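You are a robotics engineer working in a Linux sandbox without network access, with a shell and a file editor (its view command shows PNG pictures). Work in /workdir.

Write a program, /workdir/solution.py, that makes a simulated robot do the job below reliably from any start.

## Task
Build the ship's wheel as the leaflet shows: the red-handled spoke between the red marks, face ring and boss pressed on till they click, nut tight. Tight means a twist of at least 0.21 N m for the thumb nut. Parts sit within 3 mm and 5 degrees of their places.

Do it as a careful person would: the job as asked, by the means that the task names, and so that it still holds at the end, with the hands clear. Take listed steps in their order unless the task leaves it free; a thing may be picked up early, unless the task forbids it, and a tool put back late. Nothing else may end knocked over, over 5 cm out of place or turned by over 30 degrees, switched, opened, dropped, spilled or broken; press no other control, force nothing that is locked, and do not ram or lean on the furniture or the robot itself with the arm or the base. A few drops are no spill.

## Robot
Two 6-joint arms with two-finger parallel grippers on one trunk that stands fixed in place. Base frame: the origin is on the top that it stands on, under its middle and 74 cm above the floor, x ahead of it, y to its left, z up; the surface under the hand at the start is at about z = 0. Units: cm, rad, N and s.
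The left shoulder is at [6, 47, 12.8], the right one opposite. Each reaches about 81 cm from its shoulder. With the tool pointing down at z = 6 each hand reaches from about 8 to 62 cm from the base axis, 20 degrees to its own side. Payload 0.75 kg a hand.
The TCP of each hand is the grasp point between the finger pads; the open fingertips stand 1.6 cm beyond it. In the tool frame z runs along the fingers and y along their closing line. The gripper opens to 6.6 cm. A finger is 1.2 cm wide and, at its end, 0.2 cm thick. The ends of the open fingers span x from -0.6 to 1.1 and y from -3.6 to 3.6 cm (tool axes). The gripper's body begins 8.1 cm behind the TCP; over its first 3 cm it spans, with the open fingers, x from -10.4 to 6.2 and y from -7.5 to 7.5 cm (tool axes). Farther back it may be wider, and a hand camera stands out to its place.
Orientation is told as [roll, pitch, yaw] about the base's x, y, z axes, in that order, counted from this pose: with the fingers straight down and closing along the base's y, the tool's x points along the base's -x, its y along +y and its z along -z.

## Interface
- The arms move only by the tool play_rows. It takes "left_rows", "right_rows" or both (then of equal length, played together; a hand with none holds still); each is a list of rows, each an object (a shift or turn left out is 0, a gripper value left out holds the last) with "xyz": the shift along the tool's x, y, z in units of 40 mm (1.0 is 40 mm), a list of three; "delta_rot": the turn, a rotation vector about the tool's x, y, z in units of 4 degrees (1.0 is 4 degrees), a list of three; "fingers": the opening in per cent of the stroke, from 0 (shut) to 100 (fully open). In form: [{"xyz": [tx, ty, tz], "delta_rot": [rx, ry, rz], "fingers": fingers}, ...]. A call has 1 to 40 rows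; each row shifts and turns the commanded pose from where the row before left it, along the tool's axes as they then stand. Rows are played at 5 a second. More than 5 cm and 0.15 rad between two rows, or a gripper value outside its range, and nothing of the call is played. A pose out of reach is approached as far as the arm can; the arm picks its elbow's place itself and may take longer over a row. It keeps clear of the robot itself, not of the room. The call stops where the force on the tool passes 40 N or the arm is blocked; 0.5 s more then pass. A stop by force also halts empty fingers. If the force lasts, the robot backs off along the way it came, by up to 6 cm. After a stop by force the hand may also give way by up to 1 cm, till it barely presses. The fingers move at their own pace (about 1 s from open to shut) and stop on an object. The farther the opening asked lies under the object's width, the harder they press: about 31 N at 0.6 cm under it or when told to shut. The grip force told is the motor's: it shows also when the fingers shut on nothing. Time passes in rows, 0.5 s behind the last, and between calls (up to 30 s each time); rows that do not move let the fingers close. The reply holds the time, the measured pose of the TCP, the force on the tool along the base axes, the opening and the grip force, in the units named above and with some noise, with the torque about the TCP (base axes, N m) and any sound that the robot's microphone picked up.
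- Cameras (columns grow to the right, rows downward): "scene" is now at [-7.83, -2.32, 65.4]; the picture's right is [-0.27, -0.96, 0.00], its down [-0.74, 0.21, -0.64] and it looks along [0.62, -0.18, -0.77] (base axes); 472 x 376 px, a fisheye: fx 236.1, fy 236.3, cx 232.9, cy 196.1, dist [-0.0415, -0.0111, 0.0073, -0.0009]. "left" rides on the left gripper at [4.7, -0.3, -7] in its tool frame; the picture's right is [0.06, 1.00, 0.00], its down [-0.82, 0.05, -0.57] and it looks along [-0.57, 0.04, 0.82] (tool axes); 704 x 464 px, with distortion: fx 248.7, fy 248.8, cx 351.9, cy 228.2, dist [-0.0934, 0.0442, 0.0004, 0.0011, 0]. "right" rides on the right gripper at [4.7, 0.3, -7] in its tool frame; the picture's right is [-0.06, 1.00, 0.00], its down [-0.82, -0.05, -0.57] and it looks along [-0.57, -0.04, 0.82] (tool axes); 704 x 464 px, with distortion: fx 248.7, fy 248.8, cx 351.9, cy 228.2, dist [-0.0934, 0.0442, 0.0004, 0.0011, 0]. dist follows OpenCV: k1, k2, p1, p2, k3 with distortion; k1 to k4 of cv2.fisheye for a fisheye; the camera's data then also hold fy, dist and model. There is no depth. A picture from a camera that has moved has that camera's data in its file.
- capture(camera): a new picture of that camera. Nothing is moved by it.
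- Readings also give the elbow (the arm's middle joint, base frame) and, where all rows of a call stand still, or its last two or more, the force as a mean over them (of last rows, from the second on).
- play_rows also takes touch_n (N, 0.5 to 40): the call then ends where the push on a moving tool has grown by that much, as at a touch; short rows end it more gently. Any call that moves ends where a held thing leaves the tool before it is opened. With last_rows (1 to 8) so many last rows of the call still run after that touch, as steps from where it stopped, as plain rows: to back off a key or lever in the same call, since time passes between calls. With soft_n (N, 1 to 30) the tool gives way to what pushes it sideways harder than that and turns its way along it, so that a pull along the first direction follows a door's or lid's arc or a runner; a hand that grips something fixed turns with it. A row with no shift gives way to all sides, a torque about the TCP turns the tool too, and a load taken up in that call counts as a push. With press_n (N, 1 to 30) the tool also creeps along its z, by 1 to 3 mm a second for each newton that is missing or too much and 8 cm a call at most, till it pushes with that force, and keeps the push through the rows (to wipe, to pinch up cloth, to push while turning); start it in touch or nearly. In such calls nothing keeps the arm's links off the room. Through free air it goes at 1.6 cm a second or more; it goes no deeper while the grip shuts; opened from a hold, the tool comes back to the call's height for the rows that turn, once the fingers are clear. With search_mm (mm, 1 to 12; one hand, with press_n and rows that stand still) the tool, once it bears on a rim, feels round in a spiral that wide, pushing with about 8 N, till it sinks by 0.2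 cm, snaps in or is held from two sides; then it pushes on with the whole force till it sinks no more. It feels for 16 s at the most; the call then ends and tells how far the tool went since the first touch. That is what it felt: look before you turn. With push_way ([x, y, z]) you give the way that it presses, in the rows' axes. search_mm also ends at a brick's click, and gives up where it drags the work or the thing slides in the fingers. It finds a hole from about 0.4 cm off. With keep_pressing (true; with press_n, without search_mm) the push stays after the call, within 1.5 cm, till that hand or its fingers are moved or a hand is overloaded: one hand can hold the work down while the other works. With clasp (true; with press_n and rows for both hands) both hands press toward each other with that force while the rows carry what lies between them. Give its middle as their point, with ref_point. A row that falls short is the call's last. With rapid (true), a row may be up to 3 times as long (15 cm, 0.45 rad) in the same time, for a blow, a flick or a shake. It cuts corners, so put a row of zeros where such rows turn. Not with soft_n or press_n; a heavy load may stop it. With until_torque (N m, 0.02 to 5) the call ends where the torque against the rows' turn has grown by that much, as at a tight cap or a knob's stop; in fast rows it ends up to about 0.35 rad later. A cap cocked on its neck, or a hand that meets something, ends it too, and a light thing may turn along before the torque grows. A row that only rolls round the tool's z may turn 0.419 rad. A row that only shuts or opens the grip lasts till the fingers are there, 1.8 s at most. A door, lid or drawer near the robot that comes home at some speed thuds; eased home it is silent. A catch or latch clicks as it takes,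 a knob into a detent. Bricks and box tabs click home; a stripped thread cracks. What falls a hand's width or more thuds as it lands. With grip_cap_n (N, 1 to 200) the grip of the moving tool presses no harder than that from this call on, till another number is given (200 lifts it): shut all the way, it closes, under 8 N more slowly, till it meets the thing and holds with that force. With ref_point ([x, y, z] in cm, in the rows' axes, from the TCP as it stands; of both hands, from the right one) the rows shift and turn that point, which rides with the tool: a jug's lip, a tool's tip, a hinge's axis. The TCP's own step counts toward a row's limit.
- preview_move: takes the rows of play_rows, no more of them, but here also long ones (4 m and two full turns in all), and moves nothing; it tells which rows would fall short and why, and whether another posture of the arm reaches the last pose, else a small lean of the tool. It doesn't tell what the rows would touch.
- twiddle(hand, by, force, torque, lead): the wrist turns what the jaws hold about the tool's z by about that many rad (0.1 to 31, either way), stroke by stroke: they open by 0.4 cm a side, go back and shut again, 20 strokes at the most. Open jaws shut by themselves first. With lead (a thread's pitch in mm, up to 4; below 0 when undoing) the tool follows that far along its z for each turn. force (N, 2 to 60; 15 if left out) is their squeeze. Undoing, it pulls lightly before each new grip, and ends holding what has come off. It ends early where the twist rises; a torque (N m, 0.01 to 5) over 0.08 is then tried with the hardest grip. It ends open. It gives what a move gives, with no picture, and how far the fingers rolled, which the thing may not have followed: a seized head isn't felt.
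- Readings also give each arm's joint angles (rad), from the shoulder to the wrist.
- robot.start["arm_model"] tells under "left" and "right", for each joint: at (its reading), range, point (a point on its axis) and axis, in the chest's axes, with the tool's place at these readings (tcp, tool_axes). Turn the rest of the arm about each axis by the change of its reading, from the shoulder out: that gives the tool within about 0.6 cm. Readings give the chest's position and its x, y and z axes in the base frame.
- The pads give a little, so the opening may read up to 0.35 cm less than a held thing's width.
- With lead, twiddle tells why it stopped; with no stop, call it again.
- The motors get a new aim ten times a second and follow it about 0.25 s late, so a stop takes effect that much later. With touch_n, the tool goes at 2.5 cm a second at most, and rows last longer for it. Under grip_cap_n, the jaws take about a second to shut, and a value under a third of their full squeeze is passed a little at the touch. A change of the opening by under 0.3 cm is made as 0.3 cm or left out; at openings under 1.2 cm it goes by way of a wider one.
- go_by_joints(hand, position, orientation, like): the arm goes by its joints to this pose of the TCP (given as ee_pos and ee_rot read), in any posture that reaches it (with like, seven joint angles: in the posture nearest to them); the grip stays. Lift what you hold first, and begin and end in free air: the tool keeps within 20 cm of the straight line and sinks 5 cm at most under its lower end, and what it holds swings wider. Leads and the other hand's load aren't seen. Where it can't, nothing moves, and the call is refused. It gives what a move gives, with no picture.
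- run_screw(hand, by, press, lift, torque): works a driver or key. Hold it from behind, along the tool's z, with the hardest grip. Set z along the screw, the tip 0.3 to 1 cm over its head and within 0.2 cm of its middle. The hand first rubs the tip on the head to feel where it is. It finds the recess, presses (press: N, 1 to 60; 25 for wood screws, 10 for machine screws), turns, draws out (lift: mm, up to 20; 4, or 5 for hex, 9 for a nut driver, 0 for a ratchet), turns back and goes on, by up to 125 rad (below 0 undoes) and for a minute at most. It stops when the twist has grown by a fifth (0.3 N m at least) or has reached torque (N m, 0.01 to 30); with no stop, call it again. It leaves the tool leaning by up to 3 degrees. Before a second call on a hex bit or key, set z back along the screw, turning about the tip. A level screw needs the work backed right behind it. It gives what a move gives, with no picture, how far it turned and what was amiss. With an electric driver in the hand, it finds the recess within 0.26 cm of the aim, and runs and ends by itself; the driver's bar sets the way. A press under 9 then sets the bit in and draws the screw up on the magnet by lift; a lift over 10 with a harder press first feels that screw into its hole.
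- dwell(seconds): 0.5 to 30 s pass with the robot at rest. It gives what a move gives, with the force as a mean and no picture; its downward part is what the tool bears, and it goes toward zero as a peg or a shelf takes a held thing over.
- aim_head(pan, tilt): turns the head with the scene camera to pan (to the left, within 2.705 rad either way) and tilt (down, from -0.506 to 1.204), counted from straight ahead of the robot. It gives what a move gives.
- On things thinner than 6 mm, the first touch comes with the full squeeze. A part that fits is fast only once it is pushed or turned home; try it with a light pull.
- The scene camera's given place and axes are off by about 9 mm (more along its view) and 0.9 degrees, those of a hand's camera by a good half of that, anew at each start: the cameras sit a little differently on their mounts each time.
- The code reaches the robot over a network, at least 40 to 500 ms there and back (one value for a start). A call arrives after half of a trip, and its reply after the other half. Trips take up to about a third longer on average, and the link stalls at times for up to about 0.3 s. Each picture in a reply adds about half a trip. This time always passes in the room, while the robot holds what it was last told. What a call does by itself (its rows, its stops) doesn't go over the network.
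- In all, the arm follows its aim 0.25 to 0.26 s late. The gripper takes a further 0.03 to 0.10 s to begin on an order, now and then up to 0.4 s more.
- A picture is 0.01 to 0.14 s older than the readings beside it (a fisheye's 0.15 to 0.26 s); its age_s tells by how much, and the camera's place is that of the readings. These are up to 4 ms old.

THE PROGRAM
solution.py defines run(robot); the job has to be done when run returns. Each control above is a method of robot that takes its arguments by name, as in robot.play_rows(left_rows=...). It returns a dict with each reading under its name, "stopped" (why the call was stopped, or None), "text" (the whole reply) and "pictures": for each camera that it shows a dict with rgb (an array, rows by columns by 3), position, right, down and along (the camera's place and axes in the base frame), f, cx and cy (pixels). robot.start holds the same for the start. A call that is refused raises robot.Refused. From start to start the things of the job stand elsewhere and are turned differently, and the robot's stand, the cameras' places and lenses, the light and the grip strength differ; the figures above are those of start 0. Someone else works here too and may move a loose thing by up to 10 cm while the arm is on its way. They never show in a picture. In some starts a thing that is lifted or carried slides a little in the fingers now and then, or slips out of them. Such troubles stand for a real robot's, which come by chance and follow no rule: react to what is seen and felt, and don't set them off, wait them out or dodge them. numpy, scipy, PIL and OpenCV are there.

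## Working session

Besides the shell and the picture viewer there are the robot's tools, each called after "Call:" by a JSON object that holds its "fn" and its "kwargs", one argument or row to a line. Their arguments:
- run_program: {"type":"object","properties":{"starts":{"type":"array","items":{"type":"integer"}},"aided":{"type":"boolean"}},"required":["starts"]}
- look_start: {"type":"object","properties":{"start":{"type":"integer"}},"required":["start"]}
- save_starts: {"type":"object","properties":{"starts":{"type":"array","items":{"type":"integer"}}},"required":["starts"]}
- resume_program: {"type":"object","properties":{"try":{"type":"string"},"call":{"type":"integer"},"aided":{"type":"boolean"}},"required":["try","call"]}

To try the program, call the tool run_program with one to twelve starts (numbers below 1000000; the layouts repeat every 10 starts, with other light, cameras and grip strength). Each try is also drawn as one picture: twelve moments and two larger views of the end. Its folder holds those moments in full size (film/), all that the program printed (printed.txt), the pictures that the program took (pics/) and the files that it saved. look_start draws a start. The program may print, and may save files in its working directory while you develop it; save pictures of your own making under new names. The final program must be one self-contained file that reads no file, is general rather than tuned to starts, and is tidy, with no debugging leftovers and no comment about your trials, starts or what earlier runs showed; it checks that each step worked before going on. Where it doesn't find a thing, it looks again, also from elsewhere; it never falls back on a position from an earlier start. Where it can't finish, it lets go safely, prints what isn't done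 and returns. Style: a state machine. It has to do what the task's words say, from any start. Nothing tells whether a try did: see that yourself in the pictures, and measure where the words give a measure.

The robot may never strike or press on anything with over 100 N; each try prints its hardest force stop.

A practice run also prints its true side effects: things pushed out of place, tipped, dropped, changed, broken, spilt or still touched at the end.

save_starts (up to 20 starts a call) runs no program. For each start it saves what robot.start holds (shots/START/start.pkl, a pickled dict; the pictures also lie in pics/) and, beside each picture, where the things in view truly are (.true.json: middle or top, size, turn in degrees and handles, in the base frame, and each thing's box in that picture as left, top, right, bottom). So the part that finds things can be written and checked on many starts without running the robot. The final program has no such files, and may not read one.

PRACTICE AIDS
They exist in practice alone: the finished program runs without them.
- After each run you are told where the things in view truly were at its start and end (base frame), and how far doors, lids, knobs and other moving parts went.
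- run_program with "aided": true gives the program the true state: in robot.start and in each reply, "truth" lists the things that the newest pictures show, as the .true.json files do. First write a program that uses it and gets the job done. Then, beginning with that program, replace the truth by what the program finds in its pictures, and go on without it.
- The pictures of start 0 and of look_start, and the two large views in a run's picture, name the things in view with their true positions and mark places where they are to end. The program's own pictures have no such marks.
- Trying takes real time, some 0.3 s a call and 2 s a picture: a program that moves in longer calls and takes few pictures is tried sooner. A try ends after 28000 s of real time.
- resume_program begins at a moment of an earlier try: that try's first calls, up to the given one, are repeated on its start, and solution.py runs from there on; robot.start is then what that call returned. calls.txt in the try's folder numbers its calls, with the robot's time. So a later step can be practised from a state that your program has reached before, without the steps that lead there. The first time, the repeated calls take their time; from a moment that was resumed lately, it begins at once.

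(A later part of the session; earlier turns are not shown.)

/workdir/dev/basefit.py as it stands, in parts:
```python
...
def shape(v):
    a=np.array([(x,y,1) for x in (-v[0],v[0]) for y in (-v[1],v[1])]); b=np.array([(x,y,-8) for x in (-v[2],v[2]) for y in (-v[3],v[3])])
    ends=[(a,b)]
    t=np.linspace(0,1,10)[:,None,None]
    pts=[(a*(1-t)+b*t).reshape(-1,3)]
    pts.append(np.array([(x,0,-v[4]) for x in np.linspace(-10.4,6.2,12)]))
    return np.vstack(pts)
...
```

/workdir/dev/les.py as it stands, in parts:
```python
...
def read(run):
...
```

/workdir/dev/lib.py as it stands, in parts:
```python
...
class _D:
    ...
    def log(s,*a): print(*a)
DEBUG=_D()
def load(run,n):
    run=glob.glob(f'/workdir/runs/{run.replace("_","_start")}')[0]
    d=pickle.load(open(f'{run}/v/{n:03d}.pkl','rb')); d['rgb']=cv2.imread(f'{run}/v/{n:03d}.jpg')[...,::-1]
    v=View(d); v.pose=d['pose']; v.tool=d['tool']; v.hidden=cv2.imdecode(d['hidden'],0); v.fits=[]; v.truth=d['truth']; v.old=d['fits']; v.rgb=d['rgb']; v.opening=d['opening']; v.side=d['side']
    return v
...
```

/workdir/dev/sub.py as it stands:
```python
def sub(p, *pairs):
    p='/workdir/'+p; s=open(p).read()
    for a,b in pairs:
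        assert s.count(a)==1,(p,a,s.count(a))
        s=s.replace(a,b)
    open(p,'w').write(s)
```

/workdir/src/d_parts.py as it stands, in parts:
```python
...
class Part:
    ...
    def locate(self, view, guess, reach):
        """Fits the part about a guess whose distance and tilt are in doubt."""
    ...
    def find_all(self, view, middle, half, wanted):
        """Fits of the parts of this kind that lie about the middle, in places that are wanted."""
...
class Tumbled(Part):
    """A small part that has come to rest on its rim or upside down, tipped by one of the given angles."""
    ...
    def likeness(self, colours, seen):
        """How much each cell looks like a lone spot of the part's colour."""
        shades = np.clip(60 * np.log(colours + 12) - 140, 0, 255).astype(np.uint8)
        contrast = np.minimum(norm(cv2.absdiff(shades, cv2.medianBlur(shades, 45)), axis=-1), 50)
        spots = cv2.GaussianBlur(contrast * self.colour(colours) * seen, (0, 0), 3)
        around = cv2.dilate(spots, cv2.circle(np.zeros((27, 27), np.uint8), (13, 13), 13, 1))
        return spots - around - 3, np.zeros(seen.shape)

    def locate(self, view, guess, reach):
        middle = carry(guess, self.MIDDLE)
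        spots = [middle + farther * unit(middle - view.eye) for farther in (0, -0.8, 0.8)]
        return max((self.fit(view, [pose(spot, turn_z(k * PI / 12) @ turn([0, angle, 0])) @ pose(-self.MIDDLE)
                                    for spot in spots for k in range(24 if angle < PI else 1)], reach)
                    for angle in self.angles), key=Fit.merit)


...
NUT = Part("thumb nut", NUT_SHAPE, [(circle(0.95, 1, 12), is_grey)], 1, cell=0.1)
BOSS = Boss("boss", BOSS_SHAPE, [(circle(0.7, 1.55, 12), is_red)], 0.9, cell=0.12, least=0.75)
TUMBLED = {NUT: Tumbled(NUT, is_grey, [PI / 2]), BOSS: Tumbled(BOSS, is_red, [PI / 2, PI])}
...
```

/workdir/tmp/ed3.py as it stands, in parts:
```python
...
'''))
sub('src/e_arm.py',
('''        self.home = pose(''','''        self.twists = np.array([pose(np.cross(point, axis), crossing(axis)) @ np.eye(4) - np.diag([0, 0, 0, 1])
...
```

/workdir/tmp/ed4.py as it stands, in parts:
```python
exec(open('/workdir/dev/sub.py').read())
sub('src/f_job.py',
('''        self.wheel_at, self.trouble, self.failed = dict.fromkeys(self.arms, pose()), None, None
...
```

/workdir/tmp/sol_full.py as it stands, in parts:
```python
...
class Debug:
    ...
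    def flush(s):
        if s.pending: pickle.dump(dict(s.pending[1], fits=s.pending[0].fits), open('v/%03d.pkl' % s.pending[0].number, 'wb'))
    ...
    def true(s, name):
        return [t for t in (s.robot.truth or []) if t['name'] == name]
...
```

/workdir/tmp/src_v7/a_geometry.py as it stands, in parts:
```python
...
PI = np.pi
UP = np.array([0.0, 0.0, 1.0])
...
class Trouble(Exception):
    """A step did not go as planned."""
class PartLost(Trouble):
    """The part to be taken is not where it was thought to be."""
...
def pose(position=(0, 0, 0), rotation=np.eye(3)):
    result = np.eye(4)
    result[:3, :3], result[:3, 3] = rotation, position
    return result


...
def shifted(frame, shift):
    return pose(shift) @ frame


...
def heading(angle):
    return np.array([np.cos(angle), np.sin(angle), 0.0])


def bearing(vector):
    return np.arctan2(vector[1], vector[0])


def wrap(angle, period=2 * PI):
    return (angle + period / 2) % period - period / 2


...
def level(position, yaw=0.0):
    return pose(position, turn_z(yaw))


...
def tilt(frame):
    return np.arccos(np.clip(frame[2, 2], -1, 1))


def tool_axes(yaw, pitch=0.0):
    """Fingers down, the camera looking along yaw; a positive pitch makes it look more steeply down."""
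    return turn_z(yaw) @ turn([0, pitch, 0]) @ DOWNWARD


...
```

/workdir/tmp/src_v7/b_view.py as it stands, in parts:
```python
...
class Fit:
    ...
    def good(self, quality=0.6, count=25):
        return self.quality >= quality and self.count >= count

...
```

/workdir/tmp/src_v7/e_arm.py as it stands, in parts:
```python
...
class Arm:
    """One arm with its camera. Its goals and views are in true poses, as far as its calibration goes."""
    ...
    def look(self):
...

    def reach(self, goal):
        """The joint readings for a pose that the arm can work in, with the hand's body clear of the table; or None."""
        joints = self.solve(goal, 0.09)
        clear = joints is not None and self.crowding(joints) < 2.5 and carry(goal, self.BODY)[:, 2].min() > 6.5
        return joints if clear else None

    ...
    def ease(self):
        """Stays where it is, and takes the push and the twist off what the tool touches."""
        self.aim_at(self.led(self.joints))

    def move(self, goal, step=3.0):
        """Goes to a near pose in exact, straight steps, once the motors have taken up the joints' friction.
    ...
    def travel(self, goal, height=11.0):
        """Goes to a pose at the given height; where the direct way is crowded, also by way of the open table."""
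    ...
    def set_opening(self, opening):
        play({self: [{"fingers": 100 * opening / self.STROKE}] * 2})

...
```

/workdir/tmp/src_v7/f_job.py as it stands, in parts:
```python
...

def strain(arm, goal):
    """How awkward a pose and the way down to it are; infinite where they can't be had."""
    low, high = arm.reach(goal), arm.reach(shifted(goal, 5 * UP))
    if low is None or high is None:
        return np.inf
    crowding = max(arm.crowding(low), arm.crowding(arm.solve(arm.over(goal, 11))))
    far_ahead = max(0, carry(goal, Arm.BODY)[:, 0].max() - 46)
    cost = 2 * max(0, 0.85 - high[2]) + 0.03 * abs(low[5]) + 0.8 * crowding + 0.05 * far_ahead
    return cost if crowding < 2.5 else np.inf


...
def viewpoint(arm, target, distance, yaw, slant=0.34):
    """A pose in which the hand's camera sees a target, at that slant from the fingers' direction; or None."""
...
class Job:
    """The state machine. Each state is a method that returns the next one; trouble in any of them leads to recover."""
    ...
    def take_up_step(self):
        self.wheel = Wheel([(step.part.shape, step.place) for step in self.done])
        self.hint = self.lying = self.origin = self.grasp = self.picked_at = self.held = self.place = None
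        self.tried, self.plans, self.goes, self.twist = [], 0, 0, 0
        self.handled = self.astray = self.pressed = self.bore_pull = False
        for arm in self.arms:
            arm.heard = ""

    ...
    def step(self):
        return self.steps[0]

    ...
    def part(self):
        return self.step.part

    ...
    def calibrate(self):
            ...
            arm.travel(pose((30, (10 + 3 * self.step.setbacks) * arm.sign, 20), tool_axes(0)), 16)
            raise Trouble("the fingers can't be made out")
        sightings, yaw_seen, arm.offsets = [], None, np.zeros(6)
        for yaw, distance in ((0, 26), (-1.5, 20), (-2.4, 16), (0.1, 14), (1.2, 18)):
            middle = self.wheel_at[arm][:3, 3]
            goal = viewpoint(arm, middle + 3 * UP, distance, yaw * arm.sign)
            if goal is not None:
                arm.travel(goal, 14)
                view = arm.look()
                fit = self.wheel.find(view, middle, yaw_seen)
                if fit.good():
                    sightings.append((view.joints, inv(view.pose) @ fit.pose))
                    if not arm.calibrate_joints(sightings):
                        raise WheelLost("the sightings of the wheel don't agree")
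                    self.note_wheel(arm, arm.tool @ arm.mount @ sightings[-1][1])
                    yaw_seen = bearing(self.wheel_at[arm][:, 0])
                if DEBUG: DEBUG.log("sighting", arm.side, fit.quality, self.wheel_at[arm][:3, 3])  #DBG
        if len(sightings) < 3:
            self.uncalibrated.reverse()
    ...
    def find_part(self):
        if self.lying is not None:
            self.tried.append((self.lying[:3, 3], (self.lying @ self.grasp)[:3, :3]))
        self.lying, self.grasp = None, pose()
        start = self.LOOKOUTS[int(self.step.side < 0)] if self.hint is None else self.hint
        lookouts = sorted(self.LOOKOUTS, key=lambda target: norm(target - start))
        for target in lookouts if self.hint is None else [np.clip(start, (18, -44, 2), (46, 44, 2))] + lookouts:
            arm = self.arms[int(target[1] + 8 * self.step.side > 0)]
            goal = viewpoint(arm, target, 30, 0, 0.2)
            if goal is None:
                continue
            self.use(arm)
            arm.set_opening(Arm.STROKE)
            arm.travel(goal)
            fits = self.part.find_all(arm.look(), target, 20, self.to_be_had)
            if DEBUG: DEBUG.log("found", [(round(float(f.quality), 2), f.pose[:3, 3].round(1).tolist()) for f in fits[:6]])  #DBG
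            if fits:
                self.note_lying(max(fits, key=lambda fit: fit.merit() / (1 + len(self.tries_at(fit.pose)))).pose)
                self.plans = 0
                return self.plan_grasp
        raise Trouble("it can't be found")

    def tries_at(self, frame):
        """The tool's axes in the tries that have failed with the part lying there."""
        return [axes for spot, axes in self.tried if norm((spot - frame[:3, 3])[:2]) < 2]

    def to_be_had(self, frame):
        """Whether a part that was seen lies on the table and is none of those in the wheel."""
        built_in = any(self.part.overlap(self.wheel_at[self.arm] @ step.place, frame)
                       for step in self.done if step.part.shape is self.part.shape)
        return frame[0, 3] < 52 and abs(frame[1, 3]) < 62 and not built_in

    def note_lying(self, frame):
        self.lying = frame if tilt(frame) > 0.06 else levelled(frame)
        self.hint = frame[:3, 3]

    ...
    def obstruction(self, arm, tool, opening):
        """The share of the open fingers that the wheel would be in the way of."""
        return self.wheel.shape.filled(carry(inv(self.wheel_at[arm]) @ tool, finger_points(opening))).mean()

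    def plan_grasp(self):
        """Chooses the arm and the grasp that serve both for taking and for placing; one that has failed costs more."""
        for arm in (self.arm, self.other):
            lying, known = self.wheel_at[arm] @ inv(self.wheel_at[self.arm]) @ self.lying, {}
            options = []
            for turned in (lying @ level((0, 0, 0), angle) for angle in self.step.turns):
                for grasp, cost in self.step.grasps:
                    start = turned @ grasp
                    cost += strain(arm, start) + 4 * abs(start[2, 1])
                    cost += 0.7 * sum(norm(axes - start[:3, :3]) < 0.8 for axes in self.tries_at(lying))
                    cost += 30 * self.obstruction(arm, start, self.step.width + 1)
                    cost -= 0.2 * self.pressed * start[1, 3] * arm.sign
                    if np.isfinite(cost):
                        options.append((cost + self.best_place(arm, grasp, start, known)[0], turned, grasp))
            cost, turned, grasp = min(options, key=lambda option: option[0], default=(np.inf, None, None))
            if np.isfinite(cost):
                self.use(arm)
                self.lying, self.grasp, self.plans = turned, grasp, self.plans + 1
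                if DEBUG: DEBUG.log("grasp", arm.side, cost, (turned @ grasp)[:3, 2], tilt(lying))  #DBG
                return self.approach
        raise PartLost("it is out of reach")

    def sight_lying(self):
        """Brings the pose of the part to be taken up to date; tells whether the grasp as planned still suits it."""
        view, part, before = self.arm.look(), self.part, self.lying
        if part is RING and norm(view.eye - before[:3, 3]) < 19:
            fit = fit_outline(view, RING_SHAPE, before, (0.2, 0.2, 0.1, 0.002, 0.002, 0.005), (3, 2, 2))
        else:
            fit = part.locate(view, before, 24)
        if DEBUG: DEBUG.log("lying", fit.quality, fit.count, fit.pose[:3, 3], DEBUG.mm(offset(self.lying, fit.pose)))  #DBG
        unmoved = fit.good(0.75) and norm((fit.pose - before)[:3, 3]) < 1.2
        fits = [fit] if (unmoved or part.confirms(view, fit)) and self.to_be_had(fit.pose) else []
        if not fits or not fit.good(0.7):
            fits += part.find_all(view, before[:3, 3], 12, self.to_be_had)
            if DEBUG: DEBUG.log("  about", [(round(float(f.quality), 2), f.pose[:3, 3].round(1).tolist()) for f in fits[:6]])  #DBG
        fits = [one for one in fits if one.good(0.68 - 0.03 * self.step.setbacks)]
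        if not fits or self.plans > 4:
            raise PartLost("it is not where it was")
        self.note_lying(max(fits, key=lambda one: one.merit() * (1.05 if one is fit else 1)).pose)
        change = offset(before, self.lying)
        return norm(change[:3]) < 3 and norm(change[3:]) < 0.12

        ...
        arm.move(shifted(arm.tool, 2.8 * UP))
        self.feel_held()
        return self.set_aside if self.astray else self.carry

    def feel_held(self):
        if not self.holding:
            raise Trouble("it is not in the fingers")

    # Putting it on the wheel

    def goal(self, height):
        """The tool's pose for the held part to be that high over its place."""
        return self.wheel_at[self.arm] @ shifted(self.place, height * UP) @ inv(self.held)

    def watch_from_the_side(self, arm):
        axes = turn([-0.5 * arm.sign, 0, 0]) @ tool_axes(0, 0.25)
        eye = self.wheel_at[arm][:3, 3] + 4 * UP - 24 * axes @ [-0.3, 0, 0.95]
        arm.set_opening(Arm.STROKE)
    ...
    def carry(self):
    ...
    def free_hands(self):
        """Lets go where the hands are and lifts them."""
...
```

```bash
cd /workdir; export OMP_NUM_THREADS=1 OPENBLAS_NUM_THREADS=1; cat > tmp/ed.py <<'E'
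exec(open('/workdir/dev/sub.py').read())
sub('src/d_parts.py',('spots - around - 3,','spots - around - 9,'))
sub('src/e_arm.py',
('''    def reach(self, goal):
        """The joint readings for a pose that the arm can work in, with the hand's body clear of the table; or None."""
''','''    def reach(self, goal, lowest=6.5):
        """The joint readings for a pose that the arm can work in, with the hand's body above that height; or None."""
'''),
('[:, 2].min() > 6.5','[:, 2].min() > lowest'))
sub('src/f_job.py',
('def strain(arm, goal):','def strain(arm, goal, lowest=6.5):'),
('low, high = arm.reach(goal), arm.reach(shifted(goal, 5 * UP))','low, high = arm.reach(goal, lowest), arm.reach(shifted(goal, 5 * UP))'),
('''            fits = self.part.find_all(arm.look(), target, 20, self.to_be_had)
''','''            view = arm.look()
            fits = self.part.find_all(view, target, 20, self.to_be_had) + self.find_tumbled(view, target, 20)
'''),
('''    def tries_at(self, frame):''','''    def find_tumbled(self, view, middle, half):
        """Fits of a small part that has been handled, as it may lie beside the wheel after a fall."""
        def beside_wheel(frame):
            return self.to_be_had(frame) and norm((frame - self.wheel_at[self.arm])[:2, 3]) > 13 and frame[0, 3] < 48

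        model = TUMBLED.get(self.part)
        return model.find_all(view, middle, half, beside_wheel) if model and self.handled else []

    def tries_at(self, frame):'''),
('''        for arm in (self.arm, self.other):
            lying, known =''','''        if self.part in TUMBLED and tilt(self.lying) > 1:
            return self.turn_up
        for arm in (self.arm, self.other):
            lying, known ='''),
('''        fits = [one for one in fits if one.good(0.68''','''        fits += self.find_tumbled(view, before[:3, 3], 6)
        fits = [one for one in fits if one.good(0.68'''),
('''    # Putting it on the wheel
''','''    def slanted_grasp(self, point, yaws, pitch):
        """The easiest pose at that slant with a point between the fingertips and the hand clear of the wheel; or None."""
        def cost(goal):
            body = carry(inv(self.wheel_at[self.arm]) @ goal, Arm.BODY)
            blocked = ((body[:, 2] < 7.5) & (norm(body[:, :2], axis=1) < 18)).any() or self.obstruction(self.arm, goal, 5)
            return np.inf if blocked else strain(self.arm, goal, 2)

        goal = min((pose(point, tool_axes(yaw, pitch)) @ pose((-0.3, 0, -1.1)) for yaw in yaws), key=cost)
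        return goal if np.isfinite(cost(goal)) else None

    def sight_tumbled(self):
        """Looks at a tumbled part from close by and at a slant, since many things look like a disc seen edge on."""
        arm, middle = self.arm, self.lying[:3, 3]
        ahead = bearing(middle - arm.shoulder)
        yaw = ahead + (tilt(self.lying) < 2.4) * wrap(bearing(self.lying[:, 2]) - ahead, PI)
        goal = viewpoint(arm, middle - 6 * heading(yaw), 15, yaw)
        if goal is None:
            raise PartLost("it is out of reach")
        arm.travel(goal)
        fit = TUMBLED[self.part].locate(arm.look(), self.lying, 24)
        if DEBUG: DEBUG.log("tumbled", fit.quality, fit.count, fit.pose[:3, 3], tilt(fit.pose), np.degrees(bearing(fit.pose[:, 2])), DEBUG.true("red boss" if self.part is BOSS else "thumb nut"))  #DBG
        if not fit.good(0.7):
            raise PartLost("it is not where it was")
        self.note_lying(fit.pose)

    def turn_up(self):
        """Takes a tumbled part at a slant and sets it down at the opposite one, where it lay at first.

        From its rim it then tips onto its foot; from upside down it first comes onto its rim.
        """
        self.sight_tumbled()
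        arm, upside_down = self.arm, tilt(self.lying) > 2.4
        middle = carry(self.lying, Tumbled.MIDDLE)
        spot = middle if self.origin is None else self.origin[:3, 3] + 1.2 * UP
        for first, last in ((-0.9, 0.67), (0.67, -0.9)) if upside_down else ((0.4, -0.6), (-0.5, 0.5), (0, -0.9)):
            yaws = self.step.turns if upside_down else [bearing(self.lying[:, 2]) + PI * (last > first)]
            start, end = self.slanted_grasp(middle, yaws, first), self.slanted_grasp(spot, self.step.turns, last)
            if start is not None and end is not None:
                break
        else:
            raise PartLost("it is out of reach")
        if DEBUG: DEBUG.log("turn up", first, last, start[:3, 3], start[:3, 2], end[:3, 3], end[:3, 2])  #DBG
        arm.set_opening(self.step.gape)
        arm.travel(shifted(start, 3 * UP))
        arm.move(start, step=0.7)
        arm.ease()
        arm.set_opening(0)
        if abs(arm.opening - self.step.width) > 0.5:
            raise Trouble("it is not in the fingers")
        arm.travel(shifted(end, 2 * UP))
        arm.move(end, step=0.7)
        self.free_hands()
        self.hint, self.lying = spot, None
        raise PartLost("it had tumbled")

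    # Putting it on the wheel
'''))
E
python3 tmp/ed.py; cat > tmp/t5.py <<'E'
exec(open('/workdir/dev/lib.py').read())
class R: start=pickle.load(open('/workdir/shots/0/start.pkl','rb'))
job=Job(R); job.wheel_at=dict.fromkeys(job.arms,level((28,2,0),0)); job.steps=job.steps[-1:]
clock=job.step.turns
for p in [(x,y,z) for x in (22,30,38,44) for y in (-47,-36,-25,-15) for z in (1.2,2.1)]:
    p=np.array(p); t=time.time()
    a=[job.slanted_grasp(p,clock,q) is not None for q in (-.9,.67)]
    b=''.join(str(sum(job.slanted_grasp(p,[w+PI*(l>f)],f) is not None for f,l in ((0.4, -0.6), (-0.5, 0.5), (0, -0.9)))) for w in clock)
    ahead=bearing(p-job.arm.shoulder)
    c=''.join(str(int(viewpoint(job.arm,p-6*heading(y),15,y) is not None)) for y in ahead+np.linspace(-PI/2,PI/2,7))
    print(p,a,b,c,round(time.time()-t,1))
E
python3 tmp/t5.py
```

```text
[ 22.  -47.    1.2] [True, True] 232001010023 1001001 0.9
[ 22.  -47.    2.1] [True, True] 233111011133 1111111 0.9
[ 22.  -36.    1.2] [True, True] 323231303033 1111111 0.9
[ 22.  -36.    2.1] [True, True] 323331303133 1111111 0.9
[ 22.  -25.    1.2] [True, True] 331233332333 1111111 0.8
[ 22.  -25.    2.1] [True, True] 331233332333 1111111 0.8
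[ 22.  -15.    1.2] [True, True] 211113331333 1111111 0.6
[ 22.  -15.    2.1] [True, True] 211113331333 1111111 0.6
[ 30.  -47.    1.2] [True, True] 233333133333 1111111 1.0
[ 30.  -47.    2.1] [True, True] 233333133333 1111111 1.0
[ 30.  -36.    1.2] [True, True] 323333323333 1111111 0.9
[ 30.  -36.    2.1] [True, True] 323333323333 1111111 0.9
[ 30.  -25.    1.2] [True, True] 322123333333 1111111 0.8
[ 30.  -25.    2.1] [True, True] 322123333333 1111111 0.8
[ 30.  -15.    1.2] [True, True] 311111332333 1111111 0.6
[ 30.  -15.    2.1] [True, True] 311111332333 1111111 0.6
[ 38.  -47.    1.2] [True, True] 233333133333 1111111 1.0
[ 38.  -47.    2.1] [True, True] 233333133333 1111111 1.0
[ 38.  -36.    1.2] [True, True] 323333333333 1111111 1.0
[ 38.  -36.    2.1] [True, True] 323333333333 1111111 1.0
[ 38.  -25.    1.2] [True, True] 323223313333 1111111 0.8
[ 38.  -25.    2.1] [True, True] 323223313333 1111111 0.8
[ 38.  -15.    1.2] [True, True] 331111133333 1111111 0.6
[ 38.  -15.    2.1] [True, True] 331111133333 1111111 0.6
[ 44.  -47.    1.2] [True, True] 233333133333 1111111 1.0
[ 44.  -47.    2.1] [True, True] 233333133333 1111111 1.0
[ 44.  -36.    1.2] [True, True] 323333333333 1111111 1.0
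[ 44.  -36.    2.1] [True, True] 323333333333 1111111 0.9
[ 44.  -25.    1.2] [True, True] 323323313333 1111111 0.9
[ 44.  -25.    2.1] [True, True] 323323313333 1111111 0.9
[ 44.  -15.    1.2] [True, True] 322111223333 1111111 0.7
[ 44.  -15.    2.1] [True, True] 322111223333 1111111 0.8
```

```bash
cd /workdir; export OMP_NUM_THREADS=1 OPENBLAS_NUM_THREADS=1; cat > tmp/ed.py <<'E'
exec(open('/workdir/dev/sub.py').read())
sub('src/f_job.py',
('''        for first, last in ((-0.9, 0.67), (0.67, -0.9)) if upside_down else ((0.4, -0.6), (-0.5, 0.5), (0, -0.9)):
''','''        slants = ((0.67, -0.9), (-0.9, 0.67)) if upside_down else ((0.4, -0.6), (-0.5, 0.5), (0, -0.9), (-0.23, 0.67))
        for first, last in slants:
'''))
E
python3 tmp/ed.py
cat > dev/tip.py <<'E'
class Tipper(Job):
    """Tips the nut and the boss over on purpose before they are built in."""
    def __init__(s, robot):
        super().__init__(robot)
        s.rng = np.random.default_rng(int(abs(robot.start['left_ee_pos'][0] * 1e4 + robot.start['pictures']['scene']['f'] * 1e3)))
        s.steps = s.steps[8:]; s.take_up_step(); s.left = {NUT: list(NUTS), BOSS: list(BOSSES)}
    def state_of(s):
        return [(t['centre'], t['tilt']) for t in DEBUG.true({'boss': 'red boss'}.get(s.part.name, s.part.name))]
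    def plan_grasp(s):
        if not (s.left.get(s.part) and tilt(s.lying) < 1):
            if s.part in TUMBLED: print('  plan', s.part.name, int(np.degrees(tilt(s.lying))), s.lying[:3, 3].round(1), s.state_of())
            return super().plan_grasp()
        arm = s.arm
        arm.travel(viewpoint(arm, s.lying[:3, 3], 15, 0)); s.sight_lying()
        if tilt(s.lying) > 1: return s.plan_grasp
        if s.origin is None: s.origin = s.lying
        over = s.left[s.part].pop(0); s.step.setbacks = 0; s.tried = []
        print('TIP', s.part.name, over, 'from', s.state_of())
        start = s.slanted_grasp(carry(s.lying, .7 * UP), s.step.turns, .67)
        board = DEBUG.boards
        for _ in range(200):
            spot = np.array([s.rng.uniform(22, 44), s.rng.uniform(-48, -12), 0])
            loc = carry(inv(board), spot); on = abs(loc[0]) < BW and abs(loc[1]) < BD
            if min(abs(abs(loc[0]) - BW), abs(abs(loc[1]) - BD)) < 2: continue
            spot[2] = .9 * on + s.part.shape.radius + (.1 if not over else 1.6)
            end = s.slanted_grasp(spot, [s.rng.uniform(0, 7)], -.9 - .33 * over)
            if end is not None and norm((spot - s.wheel_at[arm][:3, 3])[:2]) > 16: break
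        s.handled = True
        arm.set_opening(s.step.gape); arm.travel(shifted(start, 3 * UP)); arm.move(start, step=.7); arm.ease(); arm.set_opening(0)
        arm.travel(shifted(end, 2 * UP)); arm.move(end, step=.7); s.free_hands()
        s.hint, s.lying = spot + [s.rng.normal(0, 3), s.rng.normal(0, 3), 0], None
        return s.find_part
BW, BD = 16.5, 11.5
def run(robot):
    b = min((t for t in robot.start['truth'] if t['name'] == 'wheel parts board'), key=lambda t: t['centre'][1]); print(b)
    DEBUG.boards = level(b['centre'], np.radians(b['yaw']))
    job = Tipper(DEBUG.wrap(robot))
    try: job.run()
    finally: DEBUG.flush()
E
python3 - <<'E'
import json,glob
f=sorted(glob.glob('/workdir/shots/0/pics/*scene.true.json'))[0]
d=json.load(open(f)); d=d if isinstance(d,list) else list(d.values())[0]
print([t for t in d if 'board' in str(t)][:2] if isinstance(d,list) else d)
E
```

```text
0.0
```

```bash
cd /workdir; python3 - <<'E'
import json,glob
f=sorted(glob.glob('/workdir/shots/0/pics/*scene.true.json'))[0]
d=json.load(open(f))
for k,v in d.items():
    if isinstance(v,list): print([t for t in v if 'board' in str(t) or 'leaflet' in str(t)])
E
```

```text
[{'name': 'leaflet', 'centre': [55.0, -2.3, 13.3], 'size': [42.0, 19.3, 26.5], 'yaw': -91.0, 'tilt': 0, 'foot_top_z': [0.0, 26.5], 'box': [119, 113, 245, 221]}, {'name': 'wheel parts board', 'centre': [28.8, -35.7, 0.8], 'size': [31.0, 24.0, 1.6], 'yaw': -88.0, 'tilt': 0, 'foot_top_z': [0.0, 1.6], 'box': [241, 188, 348, 269]}, {'name': 'wheel parts board', 'centre': [29.3, 36.6, 1.3], 'size': [31.0, 24.0, 2.5], 'yaw': -87.0, 'tilt': 0, 'foot_top_z': [0.0, 2.5], 'box': [46, 223, 140, 324]}]
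```

```bash
cd /workdir; export OMP_NUM_THREADS=1 OPENBLAS_NUM_THREADS=1; cat > tmp/ed.py <<'E'
exec(open('/workdir/dev/sub.py').read())
sub('src/f_job.py',
('''        """The easiest pose at that slant with a point between the fingertips and the hand clear of the wheel; or None."""
        def cost(goal):
            body = carry(inv(self.wheel_at[self.arm]) @ goal, Arm.BODY)
            blocked = ((body[:, 2] < 7.5) & (norm(body[:, :2], axis=1) < 18)).any() or self.obstruction(self.arm, goal, 5)
            return np.inf if blocked else strain(self.arm, goal, 2)
''','''        """The easiest pose at that slant with a point between the fingertips, clear of wheel and leaflet; or None."""
        def cost(goal):
            body = carry(goal, Arm.BODY)
            at_wheel = (body[:, 2] < 7.5) & (norm(body[:, :2] - self.wheel_at[self.arm][:2, 3], axis=1) < 18)
            at_leaflet = (body[:, 0] > 44 + 0.4 * body[:, 2]) & (np.abs(body[:, 1]) < 34)
            blocked = (at_wheel | at_leaflet).any() or self.obstruction(self.arm, goal, 5)
            return np.inf if blocked else strain(self.arm, goal, 2)
'''))
E
python3 tmp/ed.py; sed -i 's/BW, BD = 16.5, 11.5/BW, BD = 15.5, 12/' dev/tip.py; echo "NUTS, BOSSES = (0,0), (0,1,1)" > dev/saved.py; python3 build.py saved.py tip.py
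```

```text
2027 lines
```

Call:
{"fn": "run_program", "kwargs": {
  "starts": [121,122,124],
  "aided": true
}}

```text
start 121: the program ran to its end; ended at 6161 s after 3003 calls; force stops 0; side effects: none; picture: runs/046_start121/film.png
truly, at the start (base frame, cm): wheel back middle [24.8, 1.0, 3.1], turned 76.0 degrees; red handled spoke middle [37.0, 30.9, 2.3], turned -91.0 degrees; spoke middle [37.0, 27.1, 2.3], turned -91.0 degrees; spoke middle [36.9, 23.3, 2.3], turned -91.0 degrees; spoke middle [37.4, 49.9, 2.3], turned -91.0 degrees; spoke middle [37.3, 46.1, 2.3], turned -91.0 degrees; spoke middle [37.3, 42.3, 2.3], turned -91.0 degrees; spoke middle [37.2, 38.5, 2.3], turned -91.0 degrees; spoke middle [37.1, 34.7, 2.3], turned -91.0 degrees; hub plate middle [31.7, -29.7, 1.4], turned -92.0 degrees; face ring middle [31.7, -29.7, 2.2], turned -92.0 degrees; thumb nut middle [35.6, -46.4, 1.4], turned 76.0 degrees; red boss middle [28.2, -45.6, 1.8], turned -32.0 degrees; wheel parts board middle [31.6, -33.7, 0.8], turned -92.0 degrees; wheel parts board middle [36.6, 36.7, 1.3], turned -91.0 degrees; leaflet middle [58.9, -8.4, 13.3], turned -86.0 degrees
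truly, at the end (base frame, cm): wheel back middle [24.7, 0.8, 3.1], turned 75.0 degrees; red handled spoke middle [37.0, 30.9, 2.3], turned -91.0 degrees; spoke middle [37.0, 27.1, 2.3], turned -91.0 degrees; spoke middle [36.9, 23.3, 2.3], turned -91.0 degrees; spoke middle [37.4, 49.9, 2.3], turned -91.0 degrees; spoke middle [37.3, 46.1, 2.3], turned -91.0 degrees; spoke middle [37.3, 42.3, 2.3], turned -91.0 degrees; spoke middle [37.2, 38.5, 2.3], turned -91.0 degrees; spoke middle [37.1, 34.7, 2.3], turned -91.0 degrees; hub plate middle [24.7, 0.9, 3.9], turned -118.0 degrees; face ring middle [24.7, 0.8, 4.0], turned -105.0 degrees; thumb nut middle [24.7, 0.8, 4.9], turned -135.0 degrees; red boss middle [28.3, -45.5, 1.8], turned -32.0 degrees; wheel parts board middle [31.7, -33.6, 0.8], turned -91.0 degrees; wheel parts board middle [36.6, 36.7, 1.3], turned -91.0 degrees; leaflet middle [58.9, -8.4, 13.3], turned -86.0 degrees
{'name': 'wheel parts board', 'centre': [31.6, -33.7, 0.8], 'size': [31.0, 24.0, 1.6], 'yaw': -92.0, 'tilt': 0, 'foot_top_z': [0.0, 1.6]}
TIP thumb nut 0 from [([35.6, -46.4, 1.4], 0)]
  plan thumb nut 96 [ 31.6 -27.3   1.3] [([30.2, -27.2, 2.4], 90)]
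Setback with the thumb nut: it had tumbled.
TIP thumb nut 0 from [([35.3, -46.6, 1.4], 0)]
  plan thumb nut 90 [ 39.1 -44.2   2.6] [([38.0, -44.2, 2.4], 90)]
Setback with the thumb nut: it had tumbled.
  plan thumb nut 0 [ 36.5 -46.2   0.5] [([35.3, -46.6, 1.4], 180)]
Setback with the thumb nut: it doesn't run down the thread.
Setback with the thumb nut: it doesn't run down the thread.
Setback with the thumb nut: it doesn't run down the thread.
Setback with the thumb nut: it doesn't run down the thread.
Setback with the thumb nut: it doesn't run down the thread.
Setback with the thumb nut: it doesn't run down the thread.
Setback with the thumb nut: it doesn't run down the thread.
Setback with the thumb nut: it doesn't run down the thread.
Setback with the thumb nut: it doesn't run down the thread.
Setback with the thumb nut: it doesn't run down the thread.
Setback with the thumb nut: it doesn't run down the thread.
Not done: thumb nut, boss.

start 122: the program crashed; ended at 1262 s after 891 calls; force stops 0; side effects: helm right board is still touched; wheel boss is still touched; picture: runs/046_start122/film.png
truly, at the start (base frame, cm): wheel back middle [29.7, 1.7, 3.1], turned -31.0 degrees; red handled spoke middle [35.9, 30.9, 2.3], turned -93.0 degrees; spoke middle [35.7, 27.1, 2.3], turned -93.0 degrees; spoke middle [35.5, 23.3, 2.3], turned -93.0 degrees; spoke middle [36.9, 49.9, 2.3], turned -93.0 degrees; spoke middle [36.7, 46.1, 2.3], turned -93.0 degrees; spoke middle [36.5, 42.3, 2.3], turned -93.0 degrees; spoke middle [36.3, 38.5, 2.3], turned -93.0 degrees; spoke middle [36.1, 34.7, 2.3], turned -93.0 degrees; hub plate middle [29.5, -29.3, 1.4], turned -76.0 degrees; face ring middle [29.5, -29.3, 2.2], turned -76.0 degrees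; thumb nut middle [37.7, -43.3, 1.4], turned -76.0 degrees; red boss middle [29.0, -45.5, 1.8], turned -76.0 degrees; leaflet middle [60.4, 3.5, 13.3], turned -91.0 degrees; wheel parts board middle [35.6, 36.7, 1.3], turned -93.0 degrees; wheel parts board middle [30.5, -33.2, 0.8], turned -76.0 degrees
truly, at the end (base frame, cm): wheel back middle [29.5, 1.9, 3.1], turned -31.0 degrees; red handled spoke middle [35.9, 30.9, 2.3], turned -93.0 degrees; spoke middle [35.7, 27.1, 2.3], turned -93.0 degrees; spoke middle [35.5, 23.3, 2.3], turned -93.0 degrees; spoke middle [36.9, 49.9, 2.3], turned -93.0 degrees; spoke middle [36.7, 46.1, 2.3], turned -93.0 degrees; spoke middle [36.5, 42.3, 2.3], turned -93.0 degrees; spoke middle [36.3, 38.5, 2.3], turned -93.0 degrees; spoke middle [36.1, 34.7, 2.3], turned -93.0 degrees; hub plate middle [29.6, 1.8, 3.9], turned -77.0 degrees; face ring middle [29.5, 1.9, 4.0], turned -121.0 degrees; thumb nut middle [29.5, 1.9, 4.8], turned -167.0 degrees; red boss middle [28.6, -45.3, 1.8], turned 105.0 degrees; wheel parts board middle [30.7, -33.3, 0.8], turned -76.0 degrees; wheel parts board middle [35.6, 36.7, 1.3], turned -93.0 degrees
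truly, parts that move: left small pail handle turns from 0 (shut) to 266 (open) degrees: -0 at the start, -0 to -0 on the way, -0 at the end
{'name': 'wheel parts board', 'centre': [30.5, -33.2, 0.8], 'size': [31.0, 24.0, 1.6], 'yaw': -76.0, 'tilt': 0, 'foot_top_z': [0.0, 1.6]}
TIP thumb nut 0 from [([37.7, -43.3, 1.4], 0)]
TIP thumb nut 0 from [([33.7, -34.0, 1.4], 180)]
  plan thumb nut 0 [28.5 -6.4  1.5] [([27.5, -14.4, 1.5], 90)]
Setback with the thumb nut: it is not where it was.
  plan thumb nut 13 [50.9 -7.3  1.1] [([27.5, -14.4, 1.5], 90)]
Setback with the thumb nut: it is not where it was.
  plan thumb nut 0 [28.5 -6.6  4.1] [([27.5, -14.4, 1.5], 90)]
Setback with the thumb nut: it is not where it was.
  plan thumb nut 13 [50.8 -5.   4. ] [([27.5, -14.4, 1.5], 90)]
Setback with the thumb nut: it is not where it was.
  plan thumb nut 14 [28.7 -7.   3.8] [([27.5, -14.4, 1.5], 90)]
  plan thumb nut 0 [ 27.6 -13.9   0.3] [([27.5, -14.4, 1.5], 90)]
Setback with the thumb nut: it is not where it was.
  plan thumb nut 0 [24.5 -4.5  0.6] [([27.5, -14.4, 1.5], 90)]
Setback with the thumb nut: it is not where it was.
  plan thumb nut 90 [ 27.9 -14.5   1.6] [([27.5, -14.4, 1.5], 90)]
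Setback with the thumb nut: it had tumbled.
  plan thumb nut 0 [ 38.1 -41.7   0.6] [([37.6, -42.3, 1.4], 0)]
TIP boss 0 from [([29.1, -45.5, 1.8], 0)]
  plan boss 86 [ 28.3 -33.8   1.1] [([26.9, -34.1, 2.2], 89)]
Setback with the boss: it had tumbled.
TIP boss 1 from [([28.6, -45.4, 1.8], 0)]
Traceback (most recent call last):
  File "solution.py", line 2026, in run
    try: job.run()
         ~~~~~~~^^
  File "solution.py", line 1252, in run
    state = state()
  File "solution.py", line 2018, in plan_grasp
    arm.travel(shifted(end, 2 * UP)); arm.move(end, step=.7); s.free_hands()
               ~~~~~~~^^^^^^^^^^^^^
  File "solution.py", line 68, in shifted
    return pose(shift) @ frame
           ~~~~~~~~~~~~^~~~~~~
ValueError: matmul: Input operand 1 does not have enough dimensions (has 0, gufunc core with signature (n?,k),(k,m?)->(n?,m?) requires 1)

start 124: the program crashed; ended at 1194 s after 882 calls; force stops 0; side effects: wheel boss is still touched; picture: runs/046_start124/film.png
truly, at the start (base frame, cm): wheel back middle [25.2, 8.2, 3.1], turned 86.0 degrees; red handled spoke middle [30.3, 31.1, 2.3], turned -90.0 degrees; spoke middle [30.3, 27.3, 2.3], turned -90.0 degrees; spoke middle [30.3, 23.5, 2.3], turned -90.0 degrees; spoke middle [30.4, 50.1, 2.3], turned -90.0 degrees; spoke middle [30.4, 46.3, 2.3], turned -90.0 degrees; spoke middle [30.4, 42.5, 2.3], turned -90.0 degrees; spoke middle [30.3, 38.7, 2.3], turned -90.0 degrees; spoke middle [30.3, 34.9, 2.3], turned -90.0 degrees; hub plate middle [32.1, -21.4, 1.4], turned -82.0 degrees; face ring middle [32.1, -21.4, 2.2], turned -82.0 degrees; thumb nut middle [39.6, -38.9, 1.4], turned 140.0 degrees; red boss middle [32.0, -38.7, 1.8], turned 98.0 degrees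; leaflet middle [60.3, 5.8, 13.3], turned -93.0 degrees; wheel parts board middle [29.8, 36.9, 1.3], turned -90.0 degrees; wheel parts board middle [32.7, -25.3, 0.8], turned -82.0 degrees
truly, at the end (base frame, cm): wheel back middle [25.4, 7.6, 3.1], turned 77.0 degrees; red handled spoke middle [30.3, 31.1, 2.3], turned -90.0 degrees; spoke middle [30.3, 27.3, 2.3], turned -90.0 degrees; spoke middle [30.3, 23.5, 2.3], turned -90.0 degrees; spoke middle [30.4, 50.1, 2.3], turned -90.0 degrees; spoke middle [30.4, 46.3, 2.3], turned -90.0 degrees; spoke middle [30.4, 42.5, 2.3], turned -90.0 degrees; spoke middle [30.3, 38.7, 2.3], turned -90.0 degrees; spoke middle [30.3, 34.9, 2.3], turned -90.0 degrees; hub plate middle [25.5, 7.6, 3.9], turned -80.0 degrees; face ring middle [25.4, 7.6, 4.0], turned -103.0 degrees; thumb nut middle [25.4, 7.6, 4.8], turned 147.0 degrees; red boss middle [31.7, -39.0, 1.8], turned -16.0 degrees; wheel parts board middle [32.9, -25.3, 0.8], turned -81.0 degrees; wheel parts board middle [29.8, 36.9, 1.3], turned -90.0 degrees; leaflet middle [60.3, 5.8, 13.3], turned -93.0 degrees
{'name': 'wheel parts board', 'centre': [32.7, -25.3, 0.8], 'size': [31.0, 24.0, 1.6], 'yaw': -82.0, 'tilt': 0, 'foot_top_z': [0.0, 1.6]}
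Setback with the face ring: the sightings of the wheel don't agree.
TIP thumb nut 0 from [([39.6, -38.9, 1.4], 0)]
  plan thumb nut 83 [ 38.3 -46.3   1.6] [([38.4, -46.8, 1.5], 90)]
Setback with the thumb nut: it had tumbled.
TIP thumb nut 0 from [([39.3, -38.9, 1.4], 180)]
  plan thumb nut 94 [ 40.9 -42.2   1.8] [([40.2, -43.2, 1.5], 90)]
Setback with the thumb nut: it had tumbled.
  plan thumb nut 0 [ 39.8 -38.6   0.7] [([39.5, -39.0, 1.4], 0)]
TIP boss 0 from [([32.1, -38.7, 1.8], 0)]
  plan boss 90 [ 29.3 -45.   -0.6] [([29.3, -46.0, 1.3], 90)]
Setback with the boss: it had tumbled.
TIP boss 1 from [([31.7, -39.0, 1.8], 0)]
Traceback (most recent call last):
  File "solution.py", line 2026, in run
    try: job.run()
         ~~~~~~~^^
  File "solution.py", line 1252, in run
    state = state()
  File "solution.py", line 2018, in plan_grasp
    arm.travel(shifted(end, 2 * UP)); arm.move(end, step=.7); s.free_hands()
               ~~~~~~~^^^^^^^^^^^^^
  File "solution.py", line 68, in shifted
    return pose(shift) @ frame
           ~~~~~~~~~~~~^~~~~~~
ValueError: matmul: Input operand 1 does not have enough dimensions (has 0, gufunc core with signature (n?,k),(k,m?)->(n?,m?) requires 1)
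```

```bash
cd /workdir; n=$(grep -n "== screw_nut" runs/046_start121/log.txt | head -1 | cut -d: -f1); sed -n "$((n-14)),$((n+62))p" runs/046_start121/log.txt | cut -c1-150 | grep -v "wheel 0"; echo; n=$(grep -n "== screw_nut" runs/046_start122/log.txt | head -1 | cut -d: -f1); sed -n "$((n-3)),$((n+40))p" runs/046_start122/log.txt | cut -c1-150 | grep "nut\|>>"; ls -l --time-style=full-iso runs/046_start12*/v/001.jpg runs/046_start12*/log.txt
```

```text
[553 608 v42]   off [-0.1 -0.3 48.2  0.2 -0.2  0. ] T[0.0, 0.0, 9.7] -68/179
[556 611 v43] held 0.941 102 [ 0.   0.   0.5  0.1 -0.2  0. ]
[556 611 v43]   off [ 0.1 -0.3 23.   0.4  0.   0. ] T[-0.1, 0.0, 7.2] -68/179
[556 611 v43] == lower thumb nut 2 right
[560 614 v44] held 0.912 102 [ 0.  -0.1  0.4 -0.1 -0.1  0. ]
[560 614 v44]   off [0.  0.4 6.5 0.2 0.1 0. ] T[-0.1, -0.1, 5.5] -67/180
[560 614 v44] == release thumb nut 2 right
[565 620 v44] == check thumb nut 2 right
[566 620 v45] in place? thumb nut 0.782 142 [-0.1  0.4 -0.2 -0.  -0.   0. ] T[0.0, -0.1, 4.9] -67/180
[566 620 v45] == fasten thumb nut 2 right
[566 620 v45] == screw_nut thumb nut 2 right
[572 630 v46] nut 0.817 [ 0.1  0.4 -0.4 -0.1  0.  -0. ] T[0.0, -0.1, 4.9] -67/180
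[581 652 v47] nut 0.871 [ 0.5 -0.  -0.2 -0.   0.1 -0. ] T[-0.1, 0.0, 4.9] 43/180
[590 674 v48] nut 0.734 [ 0.1  0.9 -0.  -0.1  0.1  0. ] T[0.0, -0.1, 4.9] 156/180
[601 699 v49] nut 0.807 [-0.3  0.3 -0.9 -0.1 -0.   0. ] T[0.0, -0.1, 4.9] -100/180
[608 718 v50] nut 0.829 [ 0.5  0.  -0.2 -0.1  0.1 -0. ] T[-0.1, 0.0, 4.9] 16/180
[615 738 v51] nut 0.857 [ 0.4  0.2 -0.3 -0.   0.1 -0. ] T[-0.1, 0.0, 4.9] 127/180
[624 760 v52] nut 0.843 [ 0.2  0.  -0.4 -0.   0.1  0. ] T[0.0, 0.0, 4.9] -128/180
[633 781 v53] nut 0.814 [ 0.2  0.2 -0.4 -0.   0.1 -0. ] T[-0.1, 0.0, 4.9] -14/180
[646 805 v54] nut 0.791 [ 0.5 -0.3 -0.3 -0.   0.1 -0. ] T[-0.1, 0.0, 4.9] 106/180
[655 827 v55] nut 0.864 [ 0.3  0.5 -0.3 -0.1  0.  -0. ] T[-0.1, -0.1, 4.9] -135/180
[664 848 v56] nut 0.864 [ 0.3  0.2 -0.3 -0.1  0.1  0. ] T[-0.1, -0.1, 4.9] -20/180
[673 872 v57] nut 0.829 [-0.2  0.4 -0.7 -0.1  0.   0. ] T[0.0, -0.1, 4.9] 89/180
[682 893 v58] nut 0.829 [ 0.5  0.  -0.2 -0.   0.1 -0. ] T[-0.1, 0.0, 4.9] -163/180
[691 914 v59] nut 0.857 [-0.3  0.4 -0.7 -0.1 -0.  -0. ] T[0.0, -0.1, 4.9] -44/180
[700 934 v60] nut 0.842 [ 0.5 -0.4 -0.4  0.   0.1 -0. ] T[-0.1, 0.0, 4.9] 75/180
[709 957 v61] nut 0.835 [ 0.2 -0.2 -0.6  0.   0.  -0. ] T[0.0, 0.0, 4.9] -165/180
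[716 978 v62] nut 0.85 [ 0.5 -0.3 -0.3 -0.   0.1  0. ] T[-0.1, 0.0, 4.9] -49/180
[723 998 v63] nut 0.807 [-0.3 -0.1 -0.9  0.  -0.1  0. ] T[0.0, 0.0, 4.9] 60/180
[734 1020 v64] nut 0.799 [ 0.3 -0.6 -0.7  0.1  0.  -0. ] T[0.0, 0.0, 4.9] 168/180
[743 1040 v65] nut 0.856 [ 0.5 -0.2 -0.4 -0.   0.1 -0. ] T[-0.1, 0.0, 4.9] -75/180
[752 1062 v66] nut 0.836 [ 0.3  0.2 -0.3 -0.1  0.1 -0. ] T[-0.1, -0.1, 4.9] 43/180
[759 1084 v67] nut 0.827 [ 0.3  0.1 -0.4 -0.   0.1 -0. ] T[-0.1, 0.0, 4.9] 154/180
[759 1084 v67] !! TROUBLE it doesn't run down the thread
[760 1084 v67]    truth [([24.8, 1.0, 3.1], 76.0, 0), ([24.7, 1.0, 4.9], 154.0, 180)]
[760 1084 v67] == recover thumb nut 2 right
[766 1090 v67] == survey thumb nut 2 right
[774 1101 v68] in place? face ring 0.767 438 [ 0.  -0.   0.1 -0.   0.  -0. ] T[0.0, 0.0, 4.0] -104/0
[774 1101 v68] in place? hub plate 0.704 287 [-0.1 -0.5  1.9  0.6 -1.6 -0. ] T[0.0, 0.0, 3.9] -77/0
[774 1101 v68] in place? thumb nut 0.486 140 [ 0.9  0.5  2.2 -0.1  0.  -0. ] T[-0.1, 0.0, 4.9] 154/180
[779 1108 v69] in place? thumb nut 0.782 142 [ 0.1  0.2 -0.2 -0.5  0.5 -0. ] T[-0.1, 0.0, 4.9] 154/180
[779 1108 v69] == fasten thumb nut 2 right
[779 1108 v69] == screw_nut thumb nut 2 right
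[785 1116 v70] nut 0.809 [ 0.2  0.2 -0.2 -0.   0.1 -0. ] T[-0.1, 0.0, 4.9] 154/180
[794 1137 v71] nut 0.85 [-0.2  0.5 -0.6 -0.1 -0.  -0. ] T[0.0, -0.1, 4.9] -101/180
[803 1158 v72] nut 0.85 [ 0.3  0.4 -0.2 -0.1  0.1  0. ] T[-0.1, -0.1, 4.9] 15/180

[615 852 v68] in place? thumb nut 0.894 142 [ 0.2  0.   6.6 -0.6 -0.1 -0. ] T[0.0, 0.0, 5.6] -137/0
[615 852 v68] == fasten thumb nut 2 right
[615 852 v68] == screw_nut thumb nut 2 right
[628 870 v69] nut 0.873 [-0.1  0.1  7.4  0.  -0.  -0. ] T[0.0, 0.0, 5.6] -137/0
[639 888 v70] nut 0.907 [-0.1  0.   6.6 -0.   0.  -0. ] T[0.0, 0.0, 5.5] -27/0
[650 906 v71] nut 0.887 [ 0.   0.   5.6 -0.  -0.  -0. ] T[0.0, 0.0, 5.4] 81/0
[657 921 v72] nut 0.83 [-0.   0.   4.8 -0.   0.  -0. ] T[0.0, 0.0, 5.3] -170/0
[670 941 v73] nut 0.821 [-0.   0.1  4.1  0.   0.   0. ] T[0.0, 0.0, 5.3] -60/0
[683 961 v74] nut 0.801 [0.1 0.1 3.  0.  0.  0. ] T[0.0, 0.0, 5.2] 50/0
[692 975 v74]    >> play_rows {'stopped': 'stopped in row 12 (left hand): the torque grew by the amount asked; the commanded pose is now the measured 
[696 981 v75] nut 0.799 [-0.1  0.   2.6  0.  -0.   0. ] T[0.0, 0.0, 5.1] -141/0
[705 998 v76] nut 0.809 [ 0.   0.   1.3  0.   0.  -0. ] T[0.0, 0.0, 5.0] -32/0
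[718 1021 v77] nut 0.823 [ 0.1  0.1  0.4 -0.   0.  -0. ] T[0.0, 0.0, 4.9] 76/0
[727 1038 v77]    >> play_rows {'stopped': 'stopped in row 32 (left hand): the torque grew by the amount asked; the commanded pose is now the measured
[742 1063 v77] == check thumb nut 2 left
[743 1063 v78] in place? thumb nut 0.83 141 [-0.1  0.1 -0.2  0.2  0.9  0. ] T[0.0, 0.0, 4.8] -167/0
[743 1063 v78] == fasten thumb nut 2 left
-rw-r--r-- 1 agent agent 61038 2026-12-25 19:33:26.435208525 +0000 runs/046_start121/log.txt
-rw-r--r-- 1 agent agent 88393 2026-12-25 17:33:03.114927201 +0000 runs/046_start121/v/001.jpg
-rw-r--r-- 1 agent agent 17927 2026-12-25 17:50:01.583472050 +0000 runs/046_start122/log.txt
-rw-r--r-- 1 agent agent 99383 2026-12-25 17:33:03.718234405 +0000 runs/046_start122/v/001.jpg
-rw-r--r-- 1 agent agent 18335 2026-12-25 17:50:05.119472050 +0000 runs/046_start124/log.txt
-rw-r--r-- 1 agent agent 83139 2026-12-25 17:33:03.783905337 +0000 runs/046_start124/v/001.jpg
```

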